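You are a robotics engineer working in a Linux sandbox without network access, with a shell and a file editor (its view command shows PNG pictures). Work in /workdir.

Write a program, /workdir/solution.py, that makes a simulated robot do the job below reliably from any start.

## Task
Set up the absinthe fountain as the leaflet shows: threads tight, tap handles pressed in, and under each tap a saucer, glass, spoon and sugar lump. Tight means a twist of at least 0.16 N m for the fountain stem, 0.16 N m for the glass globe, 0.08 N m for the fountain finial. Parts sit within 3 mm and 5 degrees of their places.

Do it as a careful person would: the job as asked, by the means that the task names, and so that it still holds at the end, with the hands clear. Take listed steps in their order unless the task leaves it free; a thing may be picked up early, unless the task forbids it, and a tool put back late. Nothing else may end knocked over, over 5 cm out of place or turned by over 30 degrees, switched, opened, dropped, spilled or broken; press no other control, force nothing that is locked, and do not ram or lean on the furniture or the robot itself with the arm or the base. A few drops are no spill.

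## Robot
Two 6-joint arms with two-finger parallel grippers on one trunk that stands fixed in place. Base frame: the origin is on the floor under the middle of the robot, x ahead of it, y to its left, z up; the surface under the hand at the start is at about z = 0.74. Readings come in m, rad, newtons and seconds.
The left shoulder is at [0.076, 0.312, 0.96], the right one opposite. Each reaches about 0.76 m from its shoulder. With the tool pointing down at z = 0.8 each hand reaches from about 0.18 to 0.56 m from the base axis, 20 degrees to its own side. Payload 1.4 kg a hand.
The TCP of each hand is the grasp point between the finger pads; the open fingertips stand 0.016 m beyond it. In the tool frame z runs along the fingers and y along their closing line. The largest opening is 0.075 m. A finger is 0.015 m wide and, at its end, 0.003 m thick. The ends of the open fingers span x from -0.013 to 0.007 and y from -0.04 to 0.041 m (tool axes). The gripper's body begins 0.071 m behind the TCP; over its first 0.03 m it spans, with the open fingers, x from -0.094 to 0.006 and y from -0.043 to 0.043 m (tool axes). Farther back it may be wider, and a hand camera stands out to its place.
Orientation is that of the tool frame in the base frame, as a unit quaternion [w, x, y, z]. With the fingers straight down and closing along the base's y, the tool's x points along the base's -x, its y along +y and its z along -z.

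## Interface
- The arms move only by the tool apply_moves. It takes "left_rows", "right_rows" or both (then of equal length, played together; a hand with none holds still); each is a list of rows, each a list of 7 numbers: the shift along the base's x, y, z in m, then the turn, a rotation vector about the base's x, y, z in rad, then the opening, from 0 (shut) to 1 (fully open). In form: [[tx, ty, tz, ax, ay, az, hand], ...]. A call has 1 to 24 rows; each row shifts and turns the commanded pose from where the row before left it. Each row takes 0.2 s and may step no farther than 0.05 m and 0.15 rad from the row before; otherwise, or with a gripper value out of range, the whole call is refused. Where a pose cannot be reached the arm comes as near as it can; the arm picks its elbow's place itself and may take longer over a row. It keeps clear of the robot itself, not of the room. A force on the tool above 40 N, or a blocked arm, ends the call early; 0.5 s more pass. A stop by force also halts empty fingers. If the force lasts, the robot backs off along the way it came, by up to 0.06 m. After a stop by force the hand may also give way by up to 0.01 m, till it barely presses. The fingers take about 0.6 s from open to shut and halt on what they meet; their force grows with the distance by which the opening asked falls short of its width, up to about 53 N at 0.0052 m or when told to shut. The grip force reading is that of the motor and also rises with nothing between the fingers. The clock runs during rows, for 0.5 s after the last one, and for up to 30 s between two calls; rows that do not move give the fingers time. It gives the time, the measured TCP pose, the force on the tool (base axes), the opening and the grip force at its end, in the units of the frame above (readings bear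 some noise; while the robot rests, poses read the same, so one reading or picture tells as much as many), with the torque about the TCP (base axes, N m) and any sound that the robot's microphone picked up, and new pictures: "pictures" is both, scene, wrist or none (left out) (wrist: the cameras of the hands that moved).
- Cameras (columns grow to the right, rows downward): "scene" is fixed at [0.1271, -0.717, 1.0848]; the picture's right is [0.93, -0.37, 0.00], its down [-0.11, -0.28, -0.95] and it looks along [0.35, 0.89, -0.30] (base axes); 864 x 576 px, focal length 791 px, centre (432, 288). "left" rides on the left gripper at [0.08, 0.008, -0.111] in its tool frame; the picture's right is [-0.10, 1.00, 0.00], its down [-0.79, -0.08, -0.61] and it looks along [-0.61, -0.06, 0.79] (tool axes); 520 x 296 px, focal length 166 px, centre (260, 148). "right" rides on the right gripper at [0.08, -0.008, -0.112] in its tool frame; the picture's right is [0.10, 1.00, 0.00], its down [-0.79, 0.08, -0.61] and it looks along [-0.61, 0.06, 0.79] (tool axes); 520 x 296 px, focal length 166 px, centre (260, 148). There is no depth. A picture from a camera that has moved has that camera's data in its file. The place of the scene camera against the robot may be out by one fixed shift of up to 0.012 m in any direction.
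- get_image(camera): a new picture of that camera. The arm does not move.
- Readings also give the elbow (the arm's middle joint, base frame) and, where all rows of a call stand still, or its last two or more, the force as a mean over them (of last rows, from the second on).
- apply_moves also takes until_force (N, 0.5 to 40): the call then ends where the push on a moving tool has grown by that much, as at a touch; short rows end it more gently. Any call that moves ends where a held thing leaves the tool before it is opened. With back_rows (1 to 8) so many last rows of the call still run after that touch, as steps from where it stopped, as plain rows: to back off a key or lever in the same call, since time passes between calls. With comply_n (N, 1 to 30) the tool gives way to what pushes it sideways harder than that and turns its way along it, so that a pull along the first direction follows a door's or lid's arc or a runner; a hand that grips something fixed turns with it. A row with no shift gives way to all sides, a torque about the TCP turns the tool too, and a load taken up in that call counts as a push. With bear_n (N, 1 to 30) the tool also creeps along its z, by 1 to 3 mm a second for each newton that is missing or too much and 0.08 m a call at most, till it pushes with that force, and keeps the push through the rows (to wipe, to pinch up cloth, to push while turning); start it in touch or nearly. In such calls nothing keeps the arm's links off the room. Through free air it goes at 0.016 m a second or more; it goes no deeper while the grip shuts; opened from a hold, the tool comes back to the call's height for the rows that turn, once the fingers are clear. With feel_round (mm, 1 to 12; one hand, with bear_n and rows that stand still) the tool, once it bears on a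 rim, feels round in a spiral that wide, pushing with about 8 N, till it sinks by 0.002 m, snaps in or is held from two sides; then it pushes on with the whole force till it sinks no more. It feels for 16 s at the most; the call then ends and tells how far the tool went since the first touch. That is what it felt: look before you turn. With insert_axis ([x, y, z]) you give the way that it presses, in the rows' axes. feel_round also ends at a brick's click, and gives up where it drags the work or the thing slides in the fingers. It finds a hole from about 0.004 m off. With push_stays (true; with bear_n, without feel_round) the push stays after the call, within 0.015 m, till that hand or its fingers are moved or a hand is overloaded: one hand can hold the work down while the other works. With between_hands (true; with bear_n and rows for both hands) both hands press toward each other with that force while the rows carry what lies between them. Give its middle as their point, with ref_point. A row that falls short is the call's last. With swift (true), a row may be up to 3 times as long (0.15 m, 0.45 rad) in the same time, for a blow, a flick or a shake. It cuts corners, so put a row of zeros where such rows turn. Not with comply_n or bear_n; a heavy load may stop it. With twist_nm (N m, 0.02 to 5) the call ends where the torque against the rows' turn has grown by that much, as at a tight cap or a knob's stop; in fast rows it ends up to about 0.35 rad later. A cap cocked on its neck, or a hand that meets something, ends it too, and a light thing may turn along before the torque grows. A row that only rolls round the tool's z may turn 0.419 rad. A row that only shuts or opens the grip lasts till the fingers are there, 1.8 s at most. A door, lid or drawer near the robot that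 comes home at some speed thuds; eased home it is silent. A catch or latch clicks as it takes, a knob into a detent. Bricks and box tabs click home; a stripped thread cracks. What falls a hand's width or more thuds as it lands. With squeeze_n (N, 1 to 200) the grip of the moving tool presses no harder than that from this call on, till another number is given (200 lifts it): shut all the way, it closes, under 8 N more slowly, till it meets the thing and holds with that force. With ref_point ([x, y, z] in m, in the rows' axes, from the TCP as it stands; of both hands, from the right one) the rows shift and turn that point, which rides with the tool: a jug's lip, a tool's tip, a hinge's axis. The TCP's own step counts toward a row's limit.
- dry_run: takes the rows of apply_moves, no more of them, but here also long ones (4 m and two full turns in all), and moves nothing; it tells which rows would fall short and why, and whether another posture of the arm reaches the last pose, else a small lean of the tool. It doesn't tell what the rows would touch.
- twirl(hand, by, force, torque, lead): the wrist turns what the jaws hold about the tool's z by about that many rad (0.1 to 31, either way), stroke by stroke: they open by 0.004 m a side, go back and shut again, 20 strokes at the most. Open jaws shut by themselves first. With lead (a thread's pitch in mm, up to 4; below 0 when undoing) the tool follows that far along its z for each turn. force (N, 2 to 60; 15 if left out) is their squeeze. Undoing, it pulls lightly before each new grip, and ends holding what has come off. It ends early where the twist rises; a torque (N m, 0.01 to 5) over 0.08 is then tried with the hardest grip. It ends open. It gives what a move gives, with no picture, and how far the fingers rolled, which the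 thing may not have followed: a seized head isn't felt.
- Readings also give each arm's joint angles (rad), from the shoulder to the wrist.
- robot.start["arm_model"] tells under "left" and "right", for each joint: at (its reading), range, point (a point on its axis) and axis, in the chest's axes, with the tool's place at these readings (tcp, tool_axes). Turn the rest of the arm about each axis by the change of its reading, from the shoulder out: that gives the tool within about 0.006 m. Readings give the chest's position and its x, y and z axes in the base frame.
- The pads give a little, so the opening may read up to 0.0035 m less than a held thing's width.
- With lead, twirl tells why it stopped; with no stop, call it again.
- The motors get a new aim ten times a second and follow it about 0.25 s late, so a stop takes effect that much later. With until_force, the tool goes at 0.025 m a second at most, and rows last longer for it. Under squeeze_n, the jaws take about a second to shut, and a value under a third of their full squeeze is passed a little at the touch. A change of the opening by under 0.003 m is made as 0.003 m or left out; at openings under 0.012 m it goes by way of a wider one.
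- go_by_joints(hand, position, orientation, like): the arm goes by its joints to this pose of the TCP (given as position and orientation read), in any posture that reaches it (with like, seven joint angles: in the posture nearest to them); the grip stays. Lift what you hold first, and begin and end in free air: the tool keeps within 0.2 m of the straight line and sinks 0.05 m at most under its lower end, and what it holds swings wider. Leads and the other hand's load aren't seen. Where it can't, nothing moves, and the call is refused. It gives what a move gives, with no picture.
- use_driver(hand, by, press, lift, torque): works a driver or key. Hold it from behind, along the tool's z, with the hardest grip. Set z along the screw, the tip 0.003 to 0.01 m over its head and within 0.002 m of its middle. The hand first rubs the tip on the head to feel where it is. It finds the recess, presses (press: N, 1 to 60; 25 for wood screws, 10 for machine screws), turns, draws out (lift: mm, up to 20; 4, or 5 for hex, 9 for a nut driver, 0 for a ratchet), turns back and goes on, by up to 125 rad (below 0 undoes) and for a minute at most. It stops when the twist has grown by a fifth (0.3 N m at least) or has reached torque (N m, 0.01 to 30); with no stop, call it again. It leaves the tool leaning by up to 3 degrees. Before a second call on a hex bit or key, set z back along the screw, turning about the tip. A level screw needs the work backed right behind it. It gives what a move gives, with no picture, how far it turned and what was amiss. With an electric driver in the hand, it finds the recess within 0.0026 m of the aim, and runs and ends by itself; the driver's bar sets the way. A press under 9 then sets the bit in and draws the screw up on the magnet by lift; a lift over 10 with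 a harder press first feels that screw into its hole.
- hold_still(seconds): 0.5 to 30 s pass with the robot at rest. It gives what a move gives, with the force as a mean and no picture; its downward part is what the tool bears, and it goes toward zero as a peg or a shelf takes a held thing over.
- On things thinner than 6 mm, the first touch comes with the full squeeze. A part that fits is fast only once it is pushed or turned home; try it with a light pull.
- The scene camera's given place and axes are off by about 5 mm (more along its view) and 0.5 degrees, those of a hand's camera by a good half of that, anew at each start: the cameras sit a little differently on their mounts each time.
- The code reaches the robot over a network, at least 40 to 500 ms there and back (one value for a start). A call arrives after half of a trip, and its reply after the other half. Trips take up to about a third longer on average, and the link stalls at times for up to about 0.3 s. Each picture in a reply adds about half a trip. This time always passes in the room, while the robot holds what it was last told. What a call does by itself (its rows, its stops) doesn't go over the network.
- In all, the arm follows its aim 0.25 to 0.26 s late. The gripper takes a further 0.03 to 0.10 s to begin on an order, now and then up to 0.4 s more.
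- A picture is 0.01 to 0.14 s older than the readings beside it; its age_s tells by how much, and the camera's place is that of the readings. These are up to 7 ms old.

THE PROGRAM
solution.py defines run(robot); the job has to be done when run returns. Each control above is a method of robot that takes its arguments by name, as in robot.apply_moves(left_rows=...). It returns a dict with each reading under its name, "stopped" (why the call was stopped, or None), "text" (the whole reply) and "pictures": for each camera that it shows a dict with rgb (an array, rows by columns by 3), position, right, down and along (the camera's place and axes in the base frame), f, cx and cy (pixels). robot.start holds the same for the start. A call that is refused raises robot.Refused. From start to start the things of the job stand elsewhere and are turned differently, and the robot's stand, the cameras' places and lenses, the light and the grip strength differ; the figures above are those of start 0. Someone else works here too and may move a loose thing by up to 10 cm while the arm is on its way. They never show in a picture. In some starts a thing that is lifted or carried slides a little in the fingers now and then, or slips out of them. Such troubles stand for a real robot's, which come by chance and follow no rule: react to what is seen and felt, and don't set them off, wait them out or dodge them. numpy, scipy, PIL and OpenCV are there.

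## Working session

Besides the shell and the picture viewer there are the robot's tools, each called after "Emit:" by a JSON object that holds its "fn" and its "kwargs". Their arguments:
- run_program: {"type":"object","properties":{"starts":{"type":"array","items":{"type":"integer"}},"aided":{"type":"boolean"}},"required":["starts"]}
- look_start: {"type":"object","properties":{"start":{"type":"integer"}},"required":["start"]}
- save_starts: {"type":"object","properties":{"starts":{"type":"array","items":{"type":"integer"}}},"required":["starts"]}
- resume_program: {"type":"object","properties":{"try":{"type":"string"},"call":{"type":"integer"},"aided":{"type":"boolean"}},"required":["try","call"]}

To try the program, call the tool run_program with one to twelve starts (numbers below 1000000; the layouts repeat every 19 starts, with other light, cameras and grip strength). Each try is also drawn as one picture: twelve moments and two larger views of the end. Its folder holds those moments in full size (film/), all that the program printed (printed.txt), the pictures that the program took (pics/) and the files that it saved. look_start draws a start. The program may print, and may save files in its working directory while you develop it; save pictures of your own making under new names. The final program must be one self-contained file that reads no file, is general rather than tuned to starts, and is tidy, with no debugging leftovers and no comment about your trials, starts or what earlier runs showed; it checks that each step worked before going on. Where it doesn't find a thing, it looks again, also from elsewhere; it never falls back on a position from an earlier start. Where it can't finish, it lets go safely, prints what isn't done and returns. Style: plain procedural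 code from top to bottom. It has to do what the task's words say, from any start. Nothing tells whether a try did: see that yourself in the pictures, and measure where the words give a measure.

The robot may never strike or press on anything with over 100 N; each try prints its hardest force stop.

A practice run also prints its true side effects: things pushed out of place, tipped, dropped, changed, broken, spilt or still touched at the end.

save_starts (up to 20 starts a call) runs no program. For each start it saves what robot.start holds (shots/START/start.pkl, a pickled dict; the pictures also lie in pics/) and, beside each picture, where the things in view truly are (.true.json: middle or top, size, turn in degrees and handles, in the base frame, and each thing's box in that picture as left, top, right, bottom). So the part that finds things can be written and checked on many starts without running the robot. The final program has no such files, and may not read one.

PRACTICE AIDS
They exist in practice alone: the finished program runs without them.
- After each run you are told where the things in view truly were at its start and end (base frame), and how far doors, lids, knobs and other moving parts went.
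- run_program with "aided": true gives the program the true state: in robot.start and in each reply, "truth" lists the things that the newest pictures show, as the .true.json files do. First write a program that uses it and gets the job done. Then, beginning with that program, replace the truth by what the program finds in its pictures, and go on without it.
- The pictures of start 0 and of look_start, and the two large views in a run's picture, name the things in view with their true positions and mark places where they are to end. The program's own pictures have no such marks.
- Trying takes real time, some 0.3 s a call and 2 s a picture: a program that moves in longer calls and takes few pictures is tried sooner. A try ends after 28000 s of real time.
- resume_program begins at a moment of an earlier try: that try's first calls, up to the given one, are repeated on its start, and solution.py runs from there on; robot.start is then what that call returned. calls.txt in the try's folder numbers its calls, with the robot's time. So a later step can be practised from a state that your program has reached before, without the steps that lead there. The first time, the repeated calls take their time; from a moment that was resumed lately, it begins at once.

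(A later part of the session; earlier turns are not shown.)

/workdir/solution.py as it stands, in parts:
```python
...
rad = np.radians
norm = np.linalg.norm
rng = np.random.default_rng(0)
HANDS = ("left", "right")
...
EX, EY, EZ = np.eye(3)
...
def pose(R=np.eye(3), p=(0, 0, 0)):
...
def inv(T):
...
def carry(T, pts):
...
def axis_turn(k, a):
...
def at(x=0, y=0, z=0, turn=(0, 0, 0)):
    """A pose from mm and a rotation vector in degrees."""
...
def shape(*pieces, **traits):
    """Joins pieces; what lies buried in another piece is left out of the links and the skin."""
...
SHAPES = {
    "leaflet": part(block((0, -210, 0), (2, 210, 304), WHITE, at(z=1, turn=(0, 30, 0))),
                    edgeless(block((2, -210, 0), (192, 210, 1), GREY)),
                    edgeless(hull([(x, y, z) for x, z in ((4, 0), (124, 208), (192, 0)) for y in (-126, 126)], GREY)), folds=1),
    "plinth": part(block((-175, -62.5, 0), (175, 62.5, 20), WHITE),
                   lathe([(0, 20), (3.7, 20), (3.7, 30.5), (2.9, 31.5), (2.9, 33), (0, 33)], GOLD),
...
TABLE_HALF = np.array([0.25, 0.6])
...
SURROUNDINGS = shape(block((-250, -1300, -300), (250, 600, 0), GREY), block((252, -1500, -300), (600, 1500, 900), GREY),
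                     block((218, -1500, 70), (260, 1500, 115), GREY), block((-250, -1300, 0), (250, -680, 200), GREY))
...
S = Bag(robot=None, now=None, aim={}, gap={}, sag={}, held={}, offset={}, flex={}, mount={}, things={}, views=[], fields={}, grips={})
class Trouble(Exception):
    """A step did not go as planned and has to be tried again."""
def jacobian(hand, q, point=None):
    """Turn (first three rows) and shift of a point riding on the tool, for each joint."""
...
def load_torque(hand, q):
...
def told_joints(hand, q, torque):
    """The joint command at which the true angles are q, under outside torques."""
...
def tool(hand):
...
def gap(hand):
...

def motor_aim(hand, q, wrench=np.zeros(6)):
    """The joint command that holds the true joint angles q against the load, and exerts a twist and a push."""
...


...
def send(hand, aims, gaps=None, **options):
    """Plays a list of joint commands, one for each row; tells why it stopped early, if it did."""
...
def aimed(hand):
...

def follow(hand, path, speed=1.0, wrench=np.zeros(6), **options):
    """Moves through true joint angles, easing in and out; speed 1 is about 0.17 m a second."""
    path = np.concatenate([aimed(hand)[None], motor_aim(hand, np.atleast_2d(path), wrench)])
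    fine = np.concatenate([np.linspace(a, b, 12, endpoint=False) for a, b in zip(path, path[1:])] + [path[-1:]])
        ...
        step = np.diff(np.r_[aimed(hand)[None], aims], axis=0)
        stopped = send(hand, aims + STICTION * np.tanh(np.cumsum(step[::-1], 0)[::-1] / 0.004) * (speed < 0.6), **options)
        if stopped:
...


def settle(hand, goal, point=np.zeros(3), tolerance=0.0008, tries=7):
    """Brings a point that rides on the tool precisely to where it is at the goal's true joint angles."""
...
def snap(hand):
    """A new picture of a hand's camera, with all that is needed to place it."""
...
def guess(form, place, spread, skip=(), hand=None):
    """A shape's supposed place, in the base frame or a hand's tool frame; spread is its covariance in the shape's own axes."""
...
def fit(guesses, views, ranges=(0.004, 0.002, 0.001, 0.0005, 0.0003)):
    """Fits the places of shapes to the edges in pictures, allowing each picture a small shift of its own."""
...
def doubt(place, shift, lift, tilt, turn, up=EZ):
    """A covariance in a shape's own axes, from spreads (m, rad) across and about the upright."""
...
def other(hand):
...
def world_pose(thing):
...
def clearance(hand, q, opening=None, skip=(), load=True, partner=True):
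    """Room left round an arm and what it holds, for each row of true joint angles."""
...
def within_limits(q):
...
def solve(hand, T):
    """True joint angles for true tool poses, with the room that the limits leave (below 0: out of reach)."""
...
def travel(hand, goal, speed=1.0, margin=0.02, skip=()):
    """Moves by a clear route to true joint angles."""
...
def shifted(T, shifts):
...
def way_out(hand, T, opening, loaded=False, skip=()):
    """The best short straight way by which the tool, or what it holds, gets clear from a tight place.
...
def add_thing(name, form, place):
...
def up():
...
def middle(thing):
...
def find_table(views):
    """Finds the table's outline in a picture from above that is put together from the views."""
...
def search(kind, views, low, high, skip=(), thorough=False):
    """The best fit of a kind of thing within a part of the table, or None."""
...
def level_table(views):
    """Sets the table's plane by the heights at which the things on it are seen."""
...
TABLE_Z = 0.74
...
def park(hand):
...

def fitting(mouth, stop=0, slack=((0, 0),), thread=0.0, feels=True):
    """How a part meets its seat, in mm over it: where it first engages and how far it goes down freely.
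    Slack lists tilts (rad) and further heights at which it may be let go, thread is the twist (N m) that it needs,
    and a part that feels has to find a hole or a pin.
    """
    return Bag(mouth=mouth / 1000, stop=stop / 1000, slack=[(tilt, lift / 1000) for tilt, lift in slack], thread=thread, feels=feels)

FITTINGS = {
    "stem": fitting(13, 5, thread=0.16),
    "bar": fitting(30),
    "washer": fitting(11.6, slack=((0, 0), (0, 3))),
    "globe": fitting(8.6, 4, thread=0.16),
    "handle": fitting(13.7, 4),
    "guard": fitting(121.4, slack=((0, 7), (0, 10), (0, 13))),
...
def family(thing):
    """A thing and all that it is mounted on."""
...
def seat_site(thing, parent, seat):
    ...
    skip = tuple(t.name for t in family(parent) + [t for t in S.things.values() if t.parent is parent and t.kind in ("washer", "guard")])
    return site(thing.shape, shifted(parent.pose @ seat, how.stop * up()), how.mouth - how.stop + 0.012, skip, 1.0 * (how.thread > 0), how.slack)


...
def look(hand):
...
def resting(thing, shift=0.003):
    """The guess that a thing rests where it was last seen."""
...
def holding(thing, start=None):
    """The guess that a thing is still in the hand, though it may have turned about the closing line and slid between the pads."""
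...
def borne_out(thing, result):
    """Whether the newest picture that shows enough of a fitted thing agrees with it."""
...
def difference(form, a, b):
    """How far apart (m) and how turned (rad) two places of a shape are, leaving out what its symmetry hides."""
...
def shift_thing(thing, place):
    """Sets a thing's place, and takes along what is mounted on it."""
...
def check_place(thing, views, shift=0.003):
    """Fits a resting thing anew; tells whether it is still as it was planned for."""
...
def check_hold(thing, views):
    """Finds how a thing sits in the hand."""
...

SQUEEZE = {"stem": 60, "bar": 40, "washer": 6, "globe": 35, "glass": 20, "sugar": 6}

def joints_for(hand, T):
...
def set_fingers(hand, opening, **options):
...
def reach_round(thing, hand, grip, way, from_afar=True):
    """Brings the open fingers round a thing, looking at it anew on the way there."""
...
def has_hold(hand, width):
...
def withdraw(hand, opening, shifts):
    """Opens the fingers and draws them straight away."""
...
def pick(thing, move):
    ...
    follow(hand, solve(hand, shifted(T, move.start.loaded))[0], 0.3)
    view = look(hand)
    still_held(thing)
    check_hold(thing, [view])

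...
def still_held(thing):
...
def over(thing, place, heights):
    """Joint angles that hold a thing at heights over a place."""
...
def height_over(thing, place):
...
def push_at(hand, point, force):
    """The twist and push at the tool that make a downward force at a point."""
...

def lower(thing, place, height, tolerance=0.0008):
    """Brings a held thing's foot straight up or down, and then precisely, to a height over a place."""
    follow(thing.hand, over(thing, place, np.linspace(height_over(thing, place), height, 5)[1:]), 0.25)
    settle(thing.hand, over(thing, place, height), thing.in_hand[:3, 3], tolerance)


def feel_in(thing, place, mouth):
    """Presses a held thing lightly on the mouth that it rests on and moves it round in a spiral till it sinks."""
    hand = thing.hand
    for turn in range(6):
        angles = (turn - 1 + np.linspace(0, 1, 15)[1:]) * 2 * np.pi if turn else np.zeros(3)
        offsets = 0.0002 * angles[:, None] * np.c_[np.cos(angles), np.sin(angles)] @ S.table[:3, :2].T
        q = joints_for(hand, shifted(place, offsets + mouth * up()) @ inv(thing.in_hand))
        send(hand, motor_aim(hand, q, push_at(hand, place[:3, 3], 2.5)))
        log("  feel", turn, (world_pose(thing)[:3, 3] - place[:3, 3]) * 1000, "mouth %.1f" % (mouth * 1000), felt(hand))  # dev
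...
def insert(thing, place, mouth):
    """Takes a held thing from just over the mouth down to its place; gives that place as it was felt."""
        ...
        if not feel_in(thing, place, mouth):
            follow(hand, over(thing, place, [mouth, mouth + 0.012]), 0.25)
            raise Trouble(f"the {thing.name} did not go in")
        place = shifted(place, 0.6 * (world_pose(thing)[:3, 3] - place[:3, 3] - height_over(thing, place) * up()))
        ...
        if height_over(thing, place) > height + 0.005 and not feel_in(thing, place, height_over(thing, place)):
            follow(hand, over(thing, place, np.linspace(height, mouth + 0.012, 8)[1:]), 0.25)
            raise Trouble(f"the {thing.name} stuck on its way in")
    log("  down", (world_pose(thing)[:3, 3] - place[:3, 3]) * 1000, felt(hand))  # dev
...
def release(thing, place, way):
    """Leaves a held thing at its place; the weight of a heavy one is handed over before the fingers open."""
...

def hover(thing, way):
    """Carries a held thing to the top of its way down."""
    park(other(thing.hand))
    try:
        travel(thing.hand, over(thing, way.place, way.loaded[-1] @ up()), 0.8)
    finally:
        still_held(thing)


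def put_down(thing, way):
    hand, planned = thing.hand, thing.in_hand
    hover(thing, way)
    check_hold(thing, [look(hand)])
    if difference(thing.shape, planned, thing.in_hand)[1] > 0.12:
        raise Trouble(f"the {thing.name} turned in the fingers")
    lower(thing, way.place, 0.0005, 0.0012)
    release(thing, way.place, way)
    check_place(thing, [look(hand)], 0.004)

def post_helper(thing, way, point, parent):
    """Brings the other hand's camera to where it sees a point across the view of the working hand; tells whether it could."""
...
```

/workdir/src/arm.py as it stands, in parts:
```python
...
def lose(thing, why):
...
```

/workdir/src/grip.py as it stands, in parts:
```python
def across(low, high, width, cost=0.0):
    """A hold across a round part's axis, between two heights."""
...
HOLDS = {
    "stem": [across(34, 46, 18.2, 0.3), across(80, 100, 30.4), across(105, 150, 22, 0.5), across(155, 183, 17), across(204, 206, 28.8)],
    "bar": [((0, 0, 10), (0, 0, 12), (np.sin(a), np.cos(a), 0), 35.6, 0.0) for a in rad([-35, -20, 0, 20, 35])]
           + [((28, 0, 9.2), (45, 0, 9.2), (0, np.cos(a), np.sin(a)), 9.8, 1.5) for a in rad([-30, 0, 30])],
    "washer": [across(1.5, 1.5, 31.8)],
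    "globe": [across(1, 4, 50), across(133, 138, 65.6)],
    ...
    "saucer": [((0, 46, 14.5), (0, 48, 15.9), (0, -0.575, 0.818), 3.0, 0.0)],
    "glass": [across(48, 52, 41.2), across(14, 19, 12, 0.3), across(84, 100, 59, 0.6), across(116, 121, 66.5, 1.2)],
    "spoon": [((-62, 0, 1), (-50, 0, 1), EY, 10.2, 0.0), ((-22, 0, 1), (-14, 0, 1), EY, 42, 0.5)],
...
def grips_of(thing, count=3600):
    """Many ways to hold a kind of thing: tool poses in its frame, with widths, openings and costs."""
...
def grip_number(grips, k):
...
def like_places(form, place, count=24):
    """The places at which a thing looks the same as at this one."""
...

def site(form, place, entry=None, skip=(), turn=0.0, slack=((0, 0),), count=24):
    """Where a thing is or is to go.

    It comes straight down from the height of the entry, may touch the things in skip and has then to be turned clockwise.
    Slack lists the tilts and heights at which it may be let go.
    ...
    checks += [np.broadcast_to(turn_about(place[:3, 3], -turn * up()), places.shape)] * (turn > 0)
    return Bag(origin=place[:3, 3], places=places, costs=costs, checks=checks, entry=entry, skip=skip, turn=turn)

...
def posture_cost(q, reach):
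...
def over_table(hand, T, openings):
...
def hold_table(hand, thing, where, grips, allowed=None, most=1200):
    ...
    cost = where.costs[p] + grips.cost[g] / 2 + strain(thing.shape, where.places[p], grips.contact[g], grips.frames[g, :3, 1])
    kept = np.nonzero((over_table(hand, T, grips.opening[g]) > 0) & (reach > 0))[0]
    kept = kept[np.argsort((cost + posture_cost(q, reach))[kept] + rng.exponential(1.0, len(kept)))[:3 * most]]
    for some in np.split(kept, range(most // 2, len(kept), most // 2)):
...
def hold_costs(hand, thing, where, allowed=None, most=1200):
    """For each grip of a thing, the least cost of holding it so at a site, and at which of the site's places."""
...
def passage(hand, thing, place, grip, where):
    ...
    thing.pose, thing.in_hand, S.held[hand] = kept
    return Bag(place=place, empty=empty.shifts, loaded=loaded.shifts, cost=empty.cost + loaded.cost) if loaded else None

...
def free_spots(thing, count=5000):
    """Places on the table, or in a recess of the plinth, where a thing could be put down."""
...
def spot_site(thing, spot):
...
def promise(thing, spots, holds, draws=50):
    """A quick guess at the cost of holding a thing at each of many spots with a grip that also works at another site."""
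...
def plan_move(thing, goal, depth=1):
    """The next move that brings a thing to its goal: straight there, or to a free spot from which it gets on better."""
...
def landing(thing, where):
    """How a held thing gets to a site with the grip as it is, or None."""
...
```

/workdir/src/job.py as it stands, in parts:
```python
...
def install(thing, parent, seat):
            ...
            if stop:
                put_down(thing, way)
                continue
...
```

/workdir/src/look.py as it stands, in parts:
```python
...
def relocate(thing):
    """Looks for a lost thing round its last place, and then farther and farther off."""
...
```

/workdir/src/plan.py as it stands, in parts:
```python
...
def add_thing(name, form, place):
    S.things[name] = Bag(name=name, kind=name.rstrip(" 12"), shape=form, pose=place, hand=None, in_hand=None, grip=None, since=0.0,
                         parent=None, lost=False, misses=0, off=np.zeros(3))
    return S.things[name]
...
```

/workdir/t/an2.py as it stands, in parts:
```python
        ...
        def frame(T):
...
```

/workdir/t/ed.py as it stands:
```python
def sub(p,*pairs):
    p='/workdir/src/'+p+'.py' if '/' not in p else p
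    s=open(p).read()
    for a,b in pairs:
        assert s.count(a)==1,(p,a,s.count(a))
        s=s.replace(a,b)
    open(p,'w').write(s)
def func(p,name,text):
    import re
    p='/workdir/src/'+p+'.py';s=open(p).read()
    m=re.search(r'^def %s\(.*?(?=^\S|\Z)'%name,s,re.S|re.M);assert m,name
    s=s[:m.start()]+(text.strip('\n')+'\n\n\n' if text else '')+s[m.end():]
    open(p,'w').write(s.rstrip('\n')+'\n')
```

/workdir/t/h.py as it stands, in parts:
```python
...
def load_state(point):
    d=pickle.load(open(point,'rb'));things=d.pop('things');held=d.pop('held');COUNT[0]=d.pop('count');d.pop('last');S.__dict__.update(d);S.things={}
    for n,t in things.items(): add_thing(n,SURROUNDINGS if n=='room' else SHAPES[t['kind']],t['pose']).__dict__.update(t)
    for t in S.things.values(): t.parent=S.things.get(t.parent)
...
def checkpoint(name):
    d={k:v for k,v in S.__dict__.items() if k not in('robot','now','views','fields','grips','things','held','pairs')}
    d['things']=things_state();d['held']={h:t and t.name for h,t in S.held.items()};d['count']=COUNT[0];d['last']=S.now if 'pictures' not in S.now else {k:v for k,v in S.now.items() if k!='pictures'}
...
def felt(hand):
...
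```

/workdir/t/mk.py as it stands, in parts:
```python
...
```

```bash
cd /workdir; python3 - <<'EOF'
exec(open('/workdir/t/ed.py').read())
func('arm','motor_aim','''
def motor_aim(hand, q, push=0.0, point=None):
    """The joint command that holds the true joint angles q against the load, and pushes down at a point."""
    return told_joints(hand, q, load_torque(hand, q) + push * jacobian(hand, q, point)[..., 5, :]) + S.sag[hand]
''')
sub('arm',('speed=1.0, wrench=np.zeros(6), **options','speed=1.0, push=0.0, point=None'),('np.atleast_2d(path), wrench)','np.atleast_2d(path), push, point)'),
(' * (speed < 0.6), **options)',' * (speed < 0.6))'))
sub('grip',('def site(form, place, entry=None, skip=(), turn=0.0, slack=((0, 0),), count=24):','def site(form, place, entry=None, skip=(), turn=0.0, slack=((0, 0),), push=0.0, count=24):'),
('may touch the things in skip and has then to be turned clockwise.','may touch the things in skip and has then to be turned clockwise or pushed.'),
('skip=skip, turn=turn)','skip=skip, turn=turn, push=push)'),
('''    kept = np.nonzero((over_table(hand, T, grips.opening[g]) > 0) & (reach > 0))[0]
''','''    if where.push:
        torque = where.push * jacobian(hand, q, where.origin)[:, 5]
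        reach, cost = np.minimum(reach, within_limits(told_joints(hand, q, torque))), cost + 0.6 * norm(torque[:, 3:], axis=1)
    kept = np.nonzero((over_table(hand, T, grips.opening[g]) > 0) & (reach > 0))[0]
'''),
('''"glass": [across(48, 52, 41.2), across(14, 19, 12, 0.3), across(84, 100, 59, 0.6), across(116, 121, 66.5, 1.2)],''','''"glass": [across(48, 56, 41.2), across(16, 21, 12, 0.8), across(90, 105, 62, 2.0), across(116, 121, 66.5, 3.0)],'''))
open('/workdir/src/grip.py','a').write('''

def turning_grip(thing):
    """The hand, the grip and the start of the best long clockwise stroke round a standing thing."""
    grips, step, best = grips_of(thing), rad(10), None
    some = np.nonzero((grips.width > 0.02) & (grips.opening > grips.width + 0.007))[0]
    some = some[np.argsort(grips.cost[some] + rng.exponential(0.5, len(some)))[:90]]
    places = thing.pose @ pose(axis_turn(2, -step * np.arange(36)))
    for hand in HANDS:
        q, reach = solve(hand, places[:, None] @ grips.frames[some])
        good = (reach > 0.08) & (np.abs(q - np.roll(q, 1, 0)).max(-1) < 0.45)
        if good.any():
            openings = np.broadcast_to(grips.opening[some], good.shape)[good]
            good[good] = clearance(hand, q[good], openings, (thing.name,), partner=False) > 0.003
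        runs = np.cumprod([np.roll(good, -k, 0) for k in range(18)], 0)
        effort = (runs * [np.roll(posture_cost(q, reach), -k, 0) for k in range(18)]).max(0)
        costs = 60 / (runs.sum(0) + 0.1) + grips.cost[some] + effort
        for start, k in zip(*np.unravel_index(np.argsort(costs, None)[:12], costs.shape)):
            grip, count = grip_number(grips, some[k]), runs[:, start, k].sum()
            way = count > 3 and costs[start, k] < (best.cost if best else np.inf) and way_out(hand, places[start] @ grip.frame, grip.opening)
            if way and (not best or costs[start, k] + way.cost < best.cost):
                best = Bag(hand=hand, grip=grip, place=places[start], empty=way.shifts, angles=step * np.arange(count), cost=costs[start, k] + way.cost)
    if best is None:
        raise Trouble(f"no hand can turn the {thing.name}")
    return best
''')
sub('seats',('thread=0.0, feels=True):','thread=0.0, push=0.0, feels=True):'),('thread=thread, feels=feels)','thread=thread, push=push,\n               feels=feels)'),
('''    and a part that feels has''','''    push is the force (N) that presses it home, and a part that feels has'''),
('"handle": fitting(13.7, 4),','"handle": fitting(13.7, 4, push=30),'),
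('1.0 * (how.thread > 0), how.slack)','1.0 * (how.thread > 0),\n                how.slack, how.push)'))
func('handle','let_go','');func('handle','still_held','');func('handle','push_at','')
sub('handle',('''    view = look(hand)
    still_held(thing)
    check_hold(thing, [view])''','''    check_hold(thing, [look(hand)])'''),
('motor_aim(hand, q, push_at(hand, place[:3, 3], 2.5))','motor_aim(hand, q, 2.5, place[:3, 3])'),
('''"glass": 20''','''"glass": 40'''))
func('handle','hover','''
def hover(thing, way):
    """Carries a held thing to the top of its way down."""
    park(other(thing.hand))
    travel(thing.hand, over(thing, way.place, way.loaded[-1] @ up()), 0.8, 0.035)


def check_carried(thing, way, views):
    """Makes sure that a thing over its place still sits in the fingers as it did when its way was planned."""
    check_hold(thing, views)
    shift, turn = difference(thing.shape, way.in_hand, thing.in_hand)
    if shift > 0.008 or turn > 0.12:
        sunk = way.loaded[-1] @ up() - height_over(thing, way.place)
        follow(thing.hand, solve(thing.hand, shifted(tool(thing.hand), np.clip(sunk, 0, 0.03) * up()))[0], 0.3)
        raise Trouble(f"the {thing.name} moved in the fingers")
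''')
func('handle','lower','''
def lower(thing, place, height, tolerance=0.0008):
    """Brings a held thing's foot straight up or down, and then precisely, to a height over a place; tells whether it met nothing."""
    follow(thing.hand, over(thing, place, np.linspace(height_over(thing, place), height, 5)[1:]), 0.25)
    return settle(thing.hand, over(thing, place, height), thing.in_hand[:3, 3], tolerance)


def lift_off(thing, place, height, why):
    follow(thing.hand, over(thing, place, np.linspace(height_over(thing, place), height, 8)[1:]), 0.25)
    raise Trouble(f"the {thing.name} {why}")
''')
sub('handle',('''            follow(hand, over(thing, place, [mouth, mouth + 0.012]), 0.25)
            raise Trouble(f"the {thing.name} did not go in")''','''            lift_off(thing, place, mouth + 0.012, "did not go in")'''),
('''            follow(hand, over(thing, place, np.linspace(height, mouth + 0.012, 8)[1:]), 0.25)
            raise Trouble(f"the {thing.name} stuck on its way in")''','''            lift_off(thing, place, mouth + 0.012, "stuck on its way in")'''))
func('handle','put_down','''
def put_down(thing, way):
    hand = thing.hand
    hover(thing, way)
    check_carried(thing, way, [look(hand)])
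    lower(thing, way.place, 0.0005, 0.0012)
    release(thing, way.place, way)
    check_place(thing, [look(hand)], 0.004)
''')
func('handle','align','''
def align(thing, parent, views):
    """Fits a held thing and what it is to go on together."""
    carried, base = holding(thing), resting(parent)
    fit([carried, base], views)
    note("align", thing, carried, views); note("align", parent, base, views)  # dev
    if not borne_out(parent, base):
        lose(family(parent)[-1], "is not where it was")
    thing.in_hand = carried.place
    shift_thing(parent, base.place)
''')
func('handle','inspect','''
def inspect(thing, parent, seat, views):
    """Fits a thing that has been left on its seat; gives how far it is off sideways and upward (m), and turned (rad)."""
    placed, base = guess(thing.shape, thing.pose, doubt(thing.pose, 0.003, 0.003, 0.04, 0.08, up()), [thing.name]), resting(parent, 0.001)
    fit([placed, base], views)
    note("inspect", thing, placed, views); note("inspect", parent, base, views)  # dev
    if not borne_out(thing, placed):
        lose(thing, "is not on its seat")
    thing.pose = parent.pose @ inv(base.place) @ placed.place
    off = thing.pose[:3, 3] - (parent.pose @ seat)[:3, 3]
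    log("  off", off * 1000, "%.1f deg" % (difference(thing.shape, parent.pose @ seat, thing.pose)[1] * 57.3))  # dev
    return off - (off @ up()) * up(), off @ up(), difference(thing.shape, parent.pose @ seat, thing.pose)[1]


def press(thing, place):
    """Pushes a held thing home; the push is taken off again within the same move."""
    hand, q = thing.hand, over(thing, place, -0.003)
    for force in FITTINGS[thing.kind].push * np.array([0.5, 0.8, 1.15]):
        send(hand, [motor_aim(hand, q, share * force, place[:3, 3]) for share in np.interp(np.arange(1, 25), [0, 10, 15, 24], [0, 1, 1, 0.05])])
        log("  press", force, (world_pose(thing)[:3, 3] - place[:3, 3]) * 1000, felt(hand))  # dev
        if "click" in S.now["text"]:
            break


def start_thread(thing, place, mouth):
    """Turns a held part onto its thread under a light push, and makes sure that a pull no longer lifts it; gives where it then stands."""
    hand, foot = thing.hand, place[:3, 3]
    places = place @ pose(axis_turn(2, -np.linspace(0, 1, 9)))
    q = joints_for(hand, places @ inv(thing.in_hand))
    follow(hand, q, 0.3, 5 + 9.81 * thing.shape.mass, foot)
    low = height_over(thing, place)
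    log("  turned", (world_pose(thing)[:3, 3] - place[:3, 3]) * 1000, felt(hand))  # dev
    follow(hand, q[-1], 0.25, -3.5, foot)
    log("  pulled", (world_pose(thing)[:3, 3] - place[:3, 3]) * 1000, felt(hand))  # dev
    if height_over(thing, place) > low + 0.003:
        lift_off(thing, places[-1], mouth + 0.012, "did not catch its thread")
    return places


def twist_on(thing, hand):
    """The twist with which a thing resists a clockwise turn, as the mean of three readings."""
    twists = []
    for _ in range(3):
        send(hand, [aimed(hand)])
        twists.append((S.now[hand + "_moment"] + np.cross(tool(hand)[:3, 3] - thing.pose[:3, 3], S.now[hand + "_force"])) @ up())
    return np.mean(twists)


def tighten(thing):
    """Screws a started part down, stroke by stroke, till the fingers slip on it at well over the twist that it needs."""
    how, stroke = FITTINGS[thing.kind], turning_grip(thing)
    hand, grip, twists = stroke.hand, stroke.grip, []
    log("===== tighten", thing.name, hand, "c%.1f" % stroke.cost, grip.contact * 1000, len(stroke.angles), "pitch %.0f" % np.degrees(np.arcsin(-grip.frame[2, 2])))  # dev
    reach_round(thing, hand, grip, stroke)
    squeeze, push = min(0.95 / grip.width, 45), 2 if thing.parent.parent or thing.parent.kind == "plinth" else 10
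    for count in range(int(45 / stroke.angles[-1])):
        sink = np.clip(0.0002 * stroke.angles, 0, max((thing.pose[:3, 3] - (thing.parent.pose @ thing.seat)[:3, 3]) @ up(), 0))
        places = thing.pose @ pose(axis_turn(2, -stroke.angles), -np.outer(sink, EZ))
        q = joints_for(hand, places @ grip.frame)
        set_fingers(hand, 0, squeeze_n=squeeze)
        if has_hold(hand, grip.width):
            follow(hand, q, 0.55, push, thing.pose[:3, 3])
            twists.append(twist_on(thing, hand))
            log("  stroke", count, "%.2f" % twists[-1], (tool(hand) @ inv(grip.frame))[:3, 3] * 1000 - places[-1, :3, 3] * 1000, felt(hand))  # dev
            follow(hand, q[-1], 0.25)
            thing.pose = shifted(thing.pose, -sink[-1] * up())
        set_fingers(hand, grip.opening)
        follow(hand, joints_for(hand, thing.pose @ pose(axis_turn(2, -stroke.angles[::-1])) @ grip.frame), 0.55)
        tight = len(twists) > 1 and min(twists[-2:]) > 1.25 * how.thread + np.clip(np.median(twists[:3]), 0, 0.06)
        if tight or len(twists) <= count:
            break
        settle(hand, joints_for(hand, thing.pose @ grip.frame), tolerance=0.0015, tries=2)
    withdraw(hand, grip.opening, stroke.empty)
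    if not tight:
        raise Trouble(f"the {thing.name} did not come tight")
    return [hand]
''')
func('handle','mount','''
def mount(thing, parent, way):
    """Carries a held thing over its seat, lines it up by sight, and leaves it there; gives the hands that can see it."""
    how, hand = FITTINGS[thing.kind], thing.hand
    relative, mouth = inv(parent.pose) @ way.place, way.loaded[-1] @ up() - 0.012
    hover(thing, way)
    hands = [hand] + [other(hand)] * post_helper(thing, way, way.place[:3, 3] + (mouth + 0.004) * up(), parent)
    for height in (mouth + 0.004, mouth + 0.002):
        views = [snap(each) for each in hands]
        if height > mouth + 0.003 or abs(gap(hand) - thing.grip.width) > 0.0006:
            check_carried(thing, way, views)
        align(thing, parent, views)
        place = parent.pose @ relative
        settle(hand, over(thing, place, height_over(thing, place)), thing.in_hand[:3, 3], 0.002)
        if not lower(thing, place, height, 0.0006) and height_over(thing, place) > height + 0.003:
            lift_off(thing, place, mouth + 0.02, "met something over its seat")
    if how.feels:
        place = insert(thing, place, mouth)
    else:
        lower(thing, place, 0.0005)
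    if how.push:
        place = shifted(place, -how.stop * up())
        press(thing, place)
    if how.thread:
        park(other(hand))
        places = start_thread(thing, place, mouth)
        place, way.empty = places[-1], way.empty @ (places[-1] @ inv(place))[:3, :3].T
        way.empty = (way_out(hand, tool(hand), thing.grip.opening, skip=family_names(parent)) or Bag(shifts=way.empty)).shifts
    release(thing, place, way)
    return hands
''')
sub('handle',('''        way.empty = (way_out(hand, tool(hand), thing.grip.opening, skip=family_names(parent)) or Bag(shifts=way.empty)).shifts
''',''))
sub('grip',('''    return Bag(place=place, empty=empty.shifts, loaded=loaded.shifts, cost=empty.cost + loaded.cost) if loaded else None''',
'''    return Bag(place=place, in_hand=inv(grip.frame), empty=empty.shifts, loaded=loaded.shifts, cost=empty.cost + loaded.cost) if loaded else None'''))
sub('plan',('parent=None, lost=False, misses=0,','parent=None, seat=None, lost=False, misses=0,'))
open('/workdir/src/job.py','w').write('''STEPS = [("stem", "plinth", at(z=20)), ("bar", "stem", at(z=210)), ("washer", "bar", at(z=18.4)), ("globe", "bar", at(z=21.4)),
         ("handle 1", "bar", at(86, 0, 8.7)), ("handle 2", "bar", at(-86, 0, 8.7)), ("guard", "globe", at(z=18.6)),
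         ("finial", "lid", at(z=28)), ("lid", "globe", at(z=132.4)),
         ("saucer 1", "plinth", at(117.5, 0, 17)), ("saucer 2", "plinth", at(-117.5, 0, 17)),
         ("glass 1", "saucer 1", at(z=4.3)), ("glass 2", "saucer 2", at(z=4.3)),
         ("spoon 1", "glass 1", at(z=124.5, turn=(0, 0, 90))), ("spoon 2", "glass 2", at(z=124.5, turn=(0, 0, 90))),
         ("sugar 1", "spoon 1", at(z=2)), ("sugar 2", "spoon 2", at(z=2))]
STOCK = ["plinth", "leaflet", "saucer 1", "saucer 2", "holder", "bar", "bar stand", "rack", "washer", "washer stand", "lid", "stem", "dish",
         "finial", "handle 1", "handle 2", "spoon 1", "spoon 2", "globe", "glass 1", "glass 2", "guard", "sugar 1", "sugar 2"]


def take_stock(views):
    """Finds the table and everything on it; what the pictures do not show counts as lost."""
    S.table, S.things = pose(p=TABLE_Z * EZ), {}
    find_table(views)
    for name in STOCK:
        kind, low, high = name.rstrip(" 12"), -TABLE_HALF - 0.02, TABLE_HALF + 0.02
        if kind == "sugar" and not S.things["dish"].lost:
            low, high = carry(inv(S.table), middle(S.things["dish"]))[:2] + np.array([[-0.03], [0.03]])
        result = search(kind, views, low, high)
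        thing = add_thing(name, SHAPES[kind], result.place if result else S.table)
        thing.lost = not result or result.score < 0.15
        thing.misses = 4 * thing.lost
        log("  stock", name, "%.2f" % (result.score if result else 0), carry(inv(S.table), middle(thing)) * 1000)  # dev
        if kind in ("plinth", "dish"):
            level_table(views)
    S.fields.clear()
    add_thing("room", SURROUNDINGS, S.table)
    plinth = S.things["plinth"]
    plinth.pose = min(like_places(plinth.shape, plinth.pose), key=lambda place: place[1, 0])


def aside(thing, away=None):
    """Free spots for a thing, the likeliest first; they keep their distance from a point that is to be cleared."""
    spots = free_spots(thing)
    cost = 4 * norm(spots[:, :3, 3] - middle(thing), axis=1) + 2 * (spots[:, 2, 2] < 0.9) + rng.exponential(0.3, len(spots))
    cost += 10 * (norm(spots[:, :2, 3] - S.things["plinth"].pose[:2, 3], axis=1) < 0.25)
    if away is not None:
        cost += 10 * (norm(spots[:, :2, 3] - away[:2], axis=1) < 0.22)
    if thing.hand:
        grip = Bag(frames=inv(thing.in_hand))
        reach = solve(thing.hand, spots[:, None] @ like_places(thing.shape, np.eye(4)) @ grip.frames)[1].max(1)
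        cost += 20 * (reach < 0.05)
    else:
        here = site(thing.shape, thing.pose, count=36)
        cost += np.minimum(promise(thing, spots, {hand: hold_costs(hand, thing, here) for hand in HANDS}), 30)
    return [spot_site(thing, spot) for spot in spots[np.argsort(cost)[:25]]]


def set_aside(thing):
    """Puts a held thing down wherever its grip allows."""
    way = next(filter(None, (landing(thing, spot) for spot in aside(thing))), None)
    if way is None:
        raise Trouble(f"there is no spot to put the {thing.name} down")
    log("===== aside", thing.name, way.place[:3, 3] * 1000)  # dev
    put_down(thing, way)


def blocker_of(thing):
    """The loose part without which the hands get at a thing best, or None."""
    here, gains = site(thing.shape, thing.pose, count=36), {}
    near = [t for t in S.things.values() if t.kind in HOLDS and t is not thing and not t.parent and norm(middle(t) - middle(thing)) < 0.22]
    for each in near:
        each.lost = True
        gains[each.name] = sum(np.exp(-hold_costs(hand, thing, here)[0] / 3).sum() for hand in HANDS) * (1 + middle(each)[2] - middle(thing)[2])
        each.lost = False
    return max(near, key=lambda each: gains[each.name], default=None)


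def fetch(thing, goal):
    """Picks a thing up, or first what is in the way of that; gives the site that it is to be carried to."""
    move = plan_move(thing, goal)
    if move is None:
        blocker = blocker_of(thing)
        moves = (plan_move(blocker, spot, 0) for spot in aside(blocker, middle(thing))[:3]) if blocker else ()
        thing, move = blocker, next(filter(None, moves), None)
    if move is None:
        raise Trouble("no grip is within reach")
    log("=====", thing.name, told(move), "final" if move.site is goal else "stop")  # dev
    pick(thing, move)
    return None if move.site is goal else move.site


def advance(thing, parent, seat, plan):
    """Takes the next step that brings a thing onto its seat; tells whether it sits there then."""
    held, how = S.held["left"] or S.held["right"], FITTINGS[thing.kind]
    for each in list(S.things.values()):
        if each.lost:
            relocate(each)
    if thing.parent is None:
        goal = seat_site(thing, parent, seat if how.feels else inv(parent.pose) @ shifted(parent.pose @ seat, -parent.off / 2))
        if held is None:
            plan.stop = fetch(thing, goal)
            return False
        way = landing(held, plan.stop or goal) if plan.stop or held is thing else None
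        if way is None:
            set_aside(held)
        elif plan.stop:
            put_down(held, way)
        if thing.hand is None:
            return False
        hands = mount(thing, parent, way)
    if how.thread:
        thing.parent, thing.seat = parent, seat
        checkpoint(thing.name + "_started")  # dev
        hands = tighten(thing)
    aside_by, above, turned = inspect(thing, parent, seat, [look(hand) for hand in hands])
    leeway = 1 + 0.08 * plan.troubles
    if not how.thread and (norm(aside_by) > 0.0022 * leeway or abs(above) > 0.0026 * leeway or turned > 0.06 * leeway):
        raise Trouble(f"the {thing.name} sits off its place")
    thing.parent, thing.seat, thing.off = parent, seat, parent.off + aside_by
    thing.pose = shifted(parent.pose @ seat, aside_by)
    return True


def install(name, parent_name, seat):
    thing, parent, plan = S.things[name], S.things[parent_name], Bag(stop=None, troubles=0)
    for _ in range(30):
        try:
            if advance(thing, parent, seat, plan):
                if thing.kind == "finial":
                    del S.things[name]
                    parent.kind, parent.shape = "crowned lid", SHAPES["crowned lid"]
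                checkpoint(name.replace(" ", ""))  # dev
                return
        except Trouble as trouble:
            log("TROUBLE", trouble)  # dev
            plan.troubles += 1
            if plan.troubles > 8:
                raise
    raise Trouble(f"the {name} could not be brought to its place")
''')
EOF
cat > t/x16.py <<'EOF'
def main(robot):
    restore(robot);park('right')
    for n,p,seat in STEPS[:6]: install(n,p,seat)
EOF
python3 - <<'EOF'
exec(open('/workdir/t/ed.py').read())
sub('/workdir/t/h.py',("not in('robot','now','views','fields','grips','things','held','pairs')","not in('robot','now','views','fields','grips','things','held','pairs')"),
("for n,t in things.items(): add_thing(n,SURROUNDINGS if n=='room' else SHAPES[t['kind']],t['pose']).__dict__.update(t)","for n,t in things.items(): add_thing(n,SURROUNDINGS if n=='room' else SHAPES[t['kind']],t['pose']).__dict__.update(t)"))
EOF
python3 t/mk.py h.py x16.py; python3 -c "import ast;ast.parse(open('solution.py').read())"; python3 -m pyflakes solution.py 2>&1 | head
```

```text
python3.13: No module named pyflakes
```

Emit:
{"fn": "run_program", "kwargs": {"starts": [3,0]}}

```text
start 3: the program ran to its end; ended at 827 s after 371 calls; force stops 0; side effects: af washer is still touched; picture: runs/025_start3/film.png
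truly, at the start (base frame, m): marble plinth middle [0.444, 0.275, 0.756], turned -93.0 degrees; tap bar middle [0.307, 0.257, 0.777], turned -102.0 degrees; rubber washer middle [0.306, 0.457, 0.757], turned -79.0 degrees; ice guard middle [0.455, -0.071, 0.796], turned 166.0 degrees; fountain lid middle [0.538, -0.276, 0.758], turned -125.0 degrees; bistro saucer middle [0.341, 0.729, 0.75], turned 118.0 degrees; absinthe glass middle [0.629, 0.566, 0.802], turned 93.0 degrees; absinthe spoon middle [0.494, 0.593, 0.753], turned 169.0 degrees; sugar lump middle [0.374, -0.245, 0.752], turned -130.0 degrees; bistro saucer middle [0.49, 0.728, 0.75], turned -174.0 degrees; absinthe glass middle [0.608, 0.681, 0.802], turned 0.0 degrees; absinthe spoon middle [0.479, 0.514, 0.753], turned 169.0 degrees; sugar lump middle [0.359, -0.276, 0.752], turned -100.0 degrees; fountain stem middle [0.685, 0.487, 0.86], turned -84.0 degrees; glass globe middle [0.624, -0.062, 0.81], turned -96.0 degrees; fountain finial middle [0.304, 0.069, 0.751], turned 120.0 degrees
truly, at the end (base frame, m): marble plinth middle [0.444, 0.276, 0.756], turned -93.0 degrees; tap bar middle [0.444, 0.276, 0.975], turned -92.0 degrees; rubber washer middle [0.445, 0.275, 1.01], turned -162.0 degrees; ice guard middle [0.455, -0.071, 0.796], turned 166.0 degrees; fountain lid middle [0.538, -0.276, 0.758], turned -125.0 degrees; bistro saucer middle [0.341, 0.729, 0.75], turned 118.0 degrees; absinthe glass middle [0.629, 0.566, 0.802], turned 93.0 degrees; absinthe spoon middle [0.494, 0.593, 0.753], turned 169.0 degrees; sugar lump middle [0.374, -0.245, 0.752], turned -130.0 degrees; bistro saucer middle [0.49, 0.728, 0.75], turned -174.0 degrees; absinthe glass middle [0.608, 0.681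, 0.802], turned 0.0 degrees; absinthe spoon middle [0.479, 0.514, 0.753], turned 169.0 degrees; sugar lump middle [0.359, -0.276, 0.752], turned -100.0 degrees; fountain stem middle [0.444, 0.276, 0.88], turned -78.0 degrees; glass globe middle [0.624, -0.062, 0.81], turned -96.0 degrees; tap handle middle [0.438, 0.001, 0.748], turned -30.0 degrees
solution.py", line 2314, in run
    try: main(robot)
         ~~~~^^^^^^^
  File "solution.py", line 2322, in main
    for n,p,seat in STEPS[:6]: install(n,p,seat)
                               ~~~~~~~^^^^^^^^^^
  File "solution.py", line 2241, in install
    if advance(thing, parent, seat, plan):
       ~~~~~~~^^^^^^^^^^^^^^^^^^^^^^^^^^^
  File "solution.py", line 2218, in advance
    set_aside(held)
    ~~~~~~~~~^^^^^^
  File "solution.py", line 2175, in set_aside
    raise Trouble(f"there is no spot to put the {thing.name} down")
<run_path>.Trouble: there is no spot to put the washer down

start 0: the program ran to its end; ended at 1227 s after 642 calls; force stops 0; side effects: af washer is still touched; picture: runs/025_start0/film.png
truly, at the start (base frame, m): marble plinth middle [0.481, 0.239, 0.756], turned -88.0 degrees; tap bar middle [0.37, 0.23, 0.777], turned -90.0 degrees; rubber washer middle [0.358, 0.446, 0.757], turned -112.0 degrees; ice guard middle [0.486, -0.133, 0.796], turned -138.0 degrees; fountain lid middle [0.501, -0.024, 0.758], turned -90.0 degrees; bistro saucer middle [0.39, 0.774, 0.75], turned 50.0 degrees; absinthe glass middle [0.652, 0.642, 0.802], turned 125.0 degrees; absinthe spoon middle [0.481, 0.603, 0.753], turned -168.0 degrees; sugar lump middle [0.381, -0.181, 0.752], turned -136.0 degrees; bistro saucer middle [0.534, 0.718, 0.75], turned -86.0 degrees;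 absinthe glass middle [0.668, 0.755, 0.802], turned 88.0 degrees; absinthe spoon middle [0.498, 0.525, 0.753], turned -168.0 degrees; sugar lump middle [0.363, -0.21, 0.752], turned -106.0 degrees; fountain stem middle [0.629, 0.508, 0.759], turned 24.0 degrees; glass globe middle [0.631, -0.15, 0.797], turned 84.0 degrees; fountain finial middle [0.313, 0.112, 0.751], turned 42.0 degrees
truly, at the end (base frame, m): marble plinth middle [0.481, 0.239, 0.756], turned -88.0 degrees; tap bar middle [0.481, 0.24, 0.975], turned -88.0 degrees; rubber washer middle [0.48, 0.239, 1.015], turned -179.0 degrees; ice guard middle [0.486, -0.133, 0.796], turned -138.0 degrees; fountain lid middle [0.501, -0.024, 0.758], turned -90.0 degrees; bistro saucer middle [0.39, 0.774, 0.75], turned 50.0 degrees; absinthe glass middle [0.652, 0.642, 0.802], turned 125.0 degrees; absinthe spoon middle [0.481, 0.603, 0.753], turned -168.0 degrees; sugar lump middle [0.381, -0.181, 0.752], turned -136.0 degrees; bistro saucer middle [0.534, 0.718, 0.75], turned -86.0 degrees; absinthe glass middle [0.668, 0.755, 0.802], turned 88.0 degrees; absinthe spoon middle [0.498, 0.525, 0.753], turned -168.0 degrees; sugar lump middle [0.363, -0.21, 0.752], turned -106.0 degrees; fountain stem middle [0.481, 0.239, 0.88], turned 112.0 degrees; glass globe middle [0.631, -0.15, 0.797], turned 84.0 degrees; fountain finial middle [0.313, 0.112, 0.751], turned 42.0 degrees
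"solution.py", line 2241, in install
    if advance(thing, parent, seat, plan):
       ~~~~~~~^^^^^^^^^^^^^^^^^^^^^^^^^^^
  File "solution.py", line 2223, in advance
    hands = mount(thing, parent, way)
  File "solution.py", line 2108, in mount
    place = insert(thing, place, mouth)
  File "solution.py", line 1951, in insert
    lift_off(thing, place, mouth + 0.012, "stuck on its way in")
    ~~~~~~~~^^^^^^^^^^^^^^^^^^^^^^^^^^^^^^^^^^^^^^^^^^^^^^^^^^^^
  File "solution.py", line 1922, in lift_off
    raise Trouble(f"the {thing.name} {why}")
<run_path>.Trouble: the washer stuck on its way in
```

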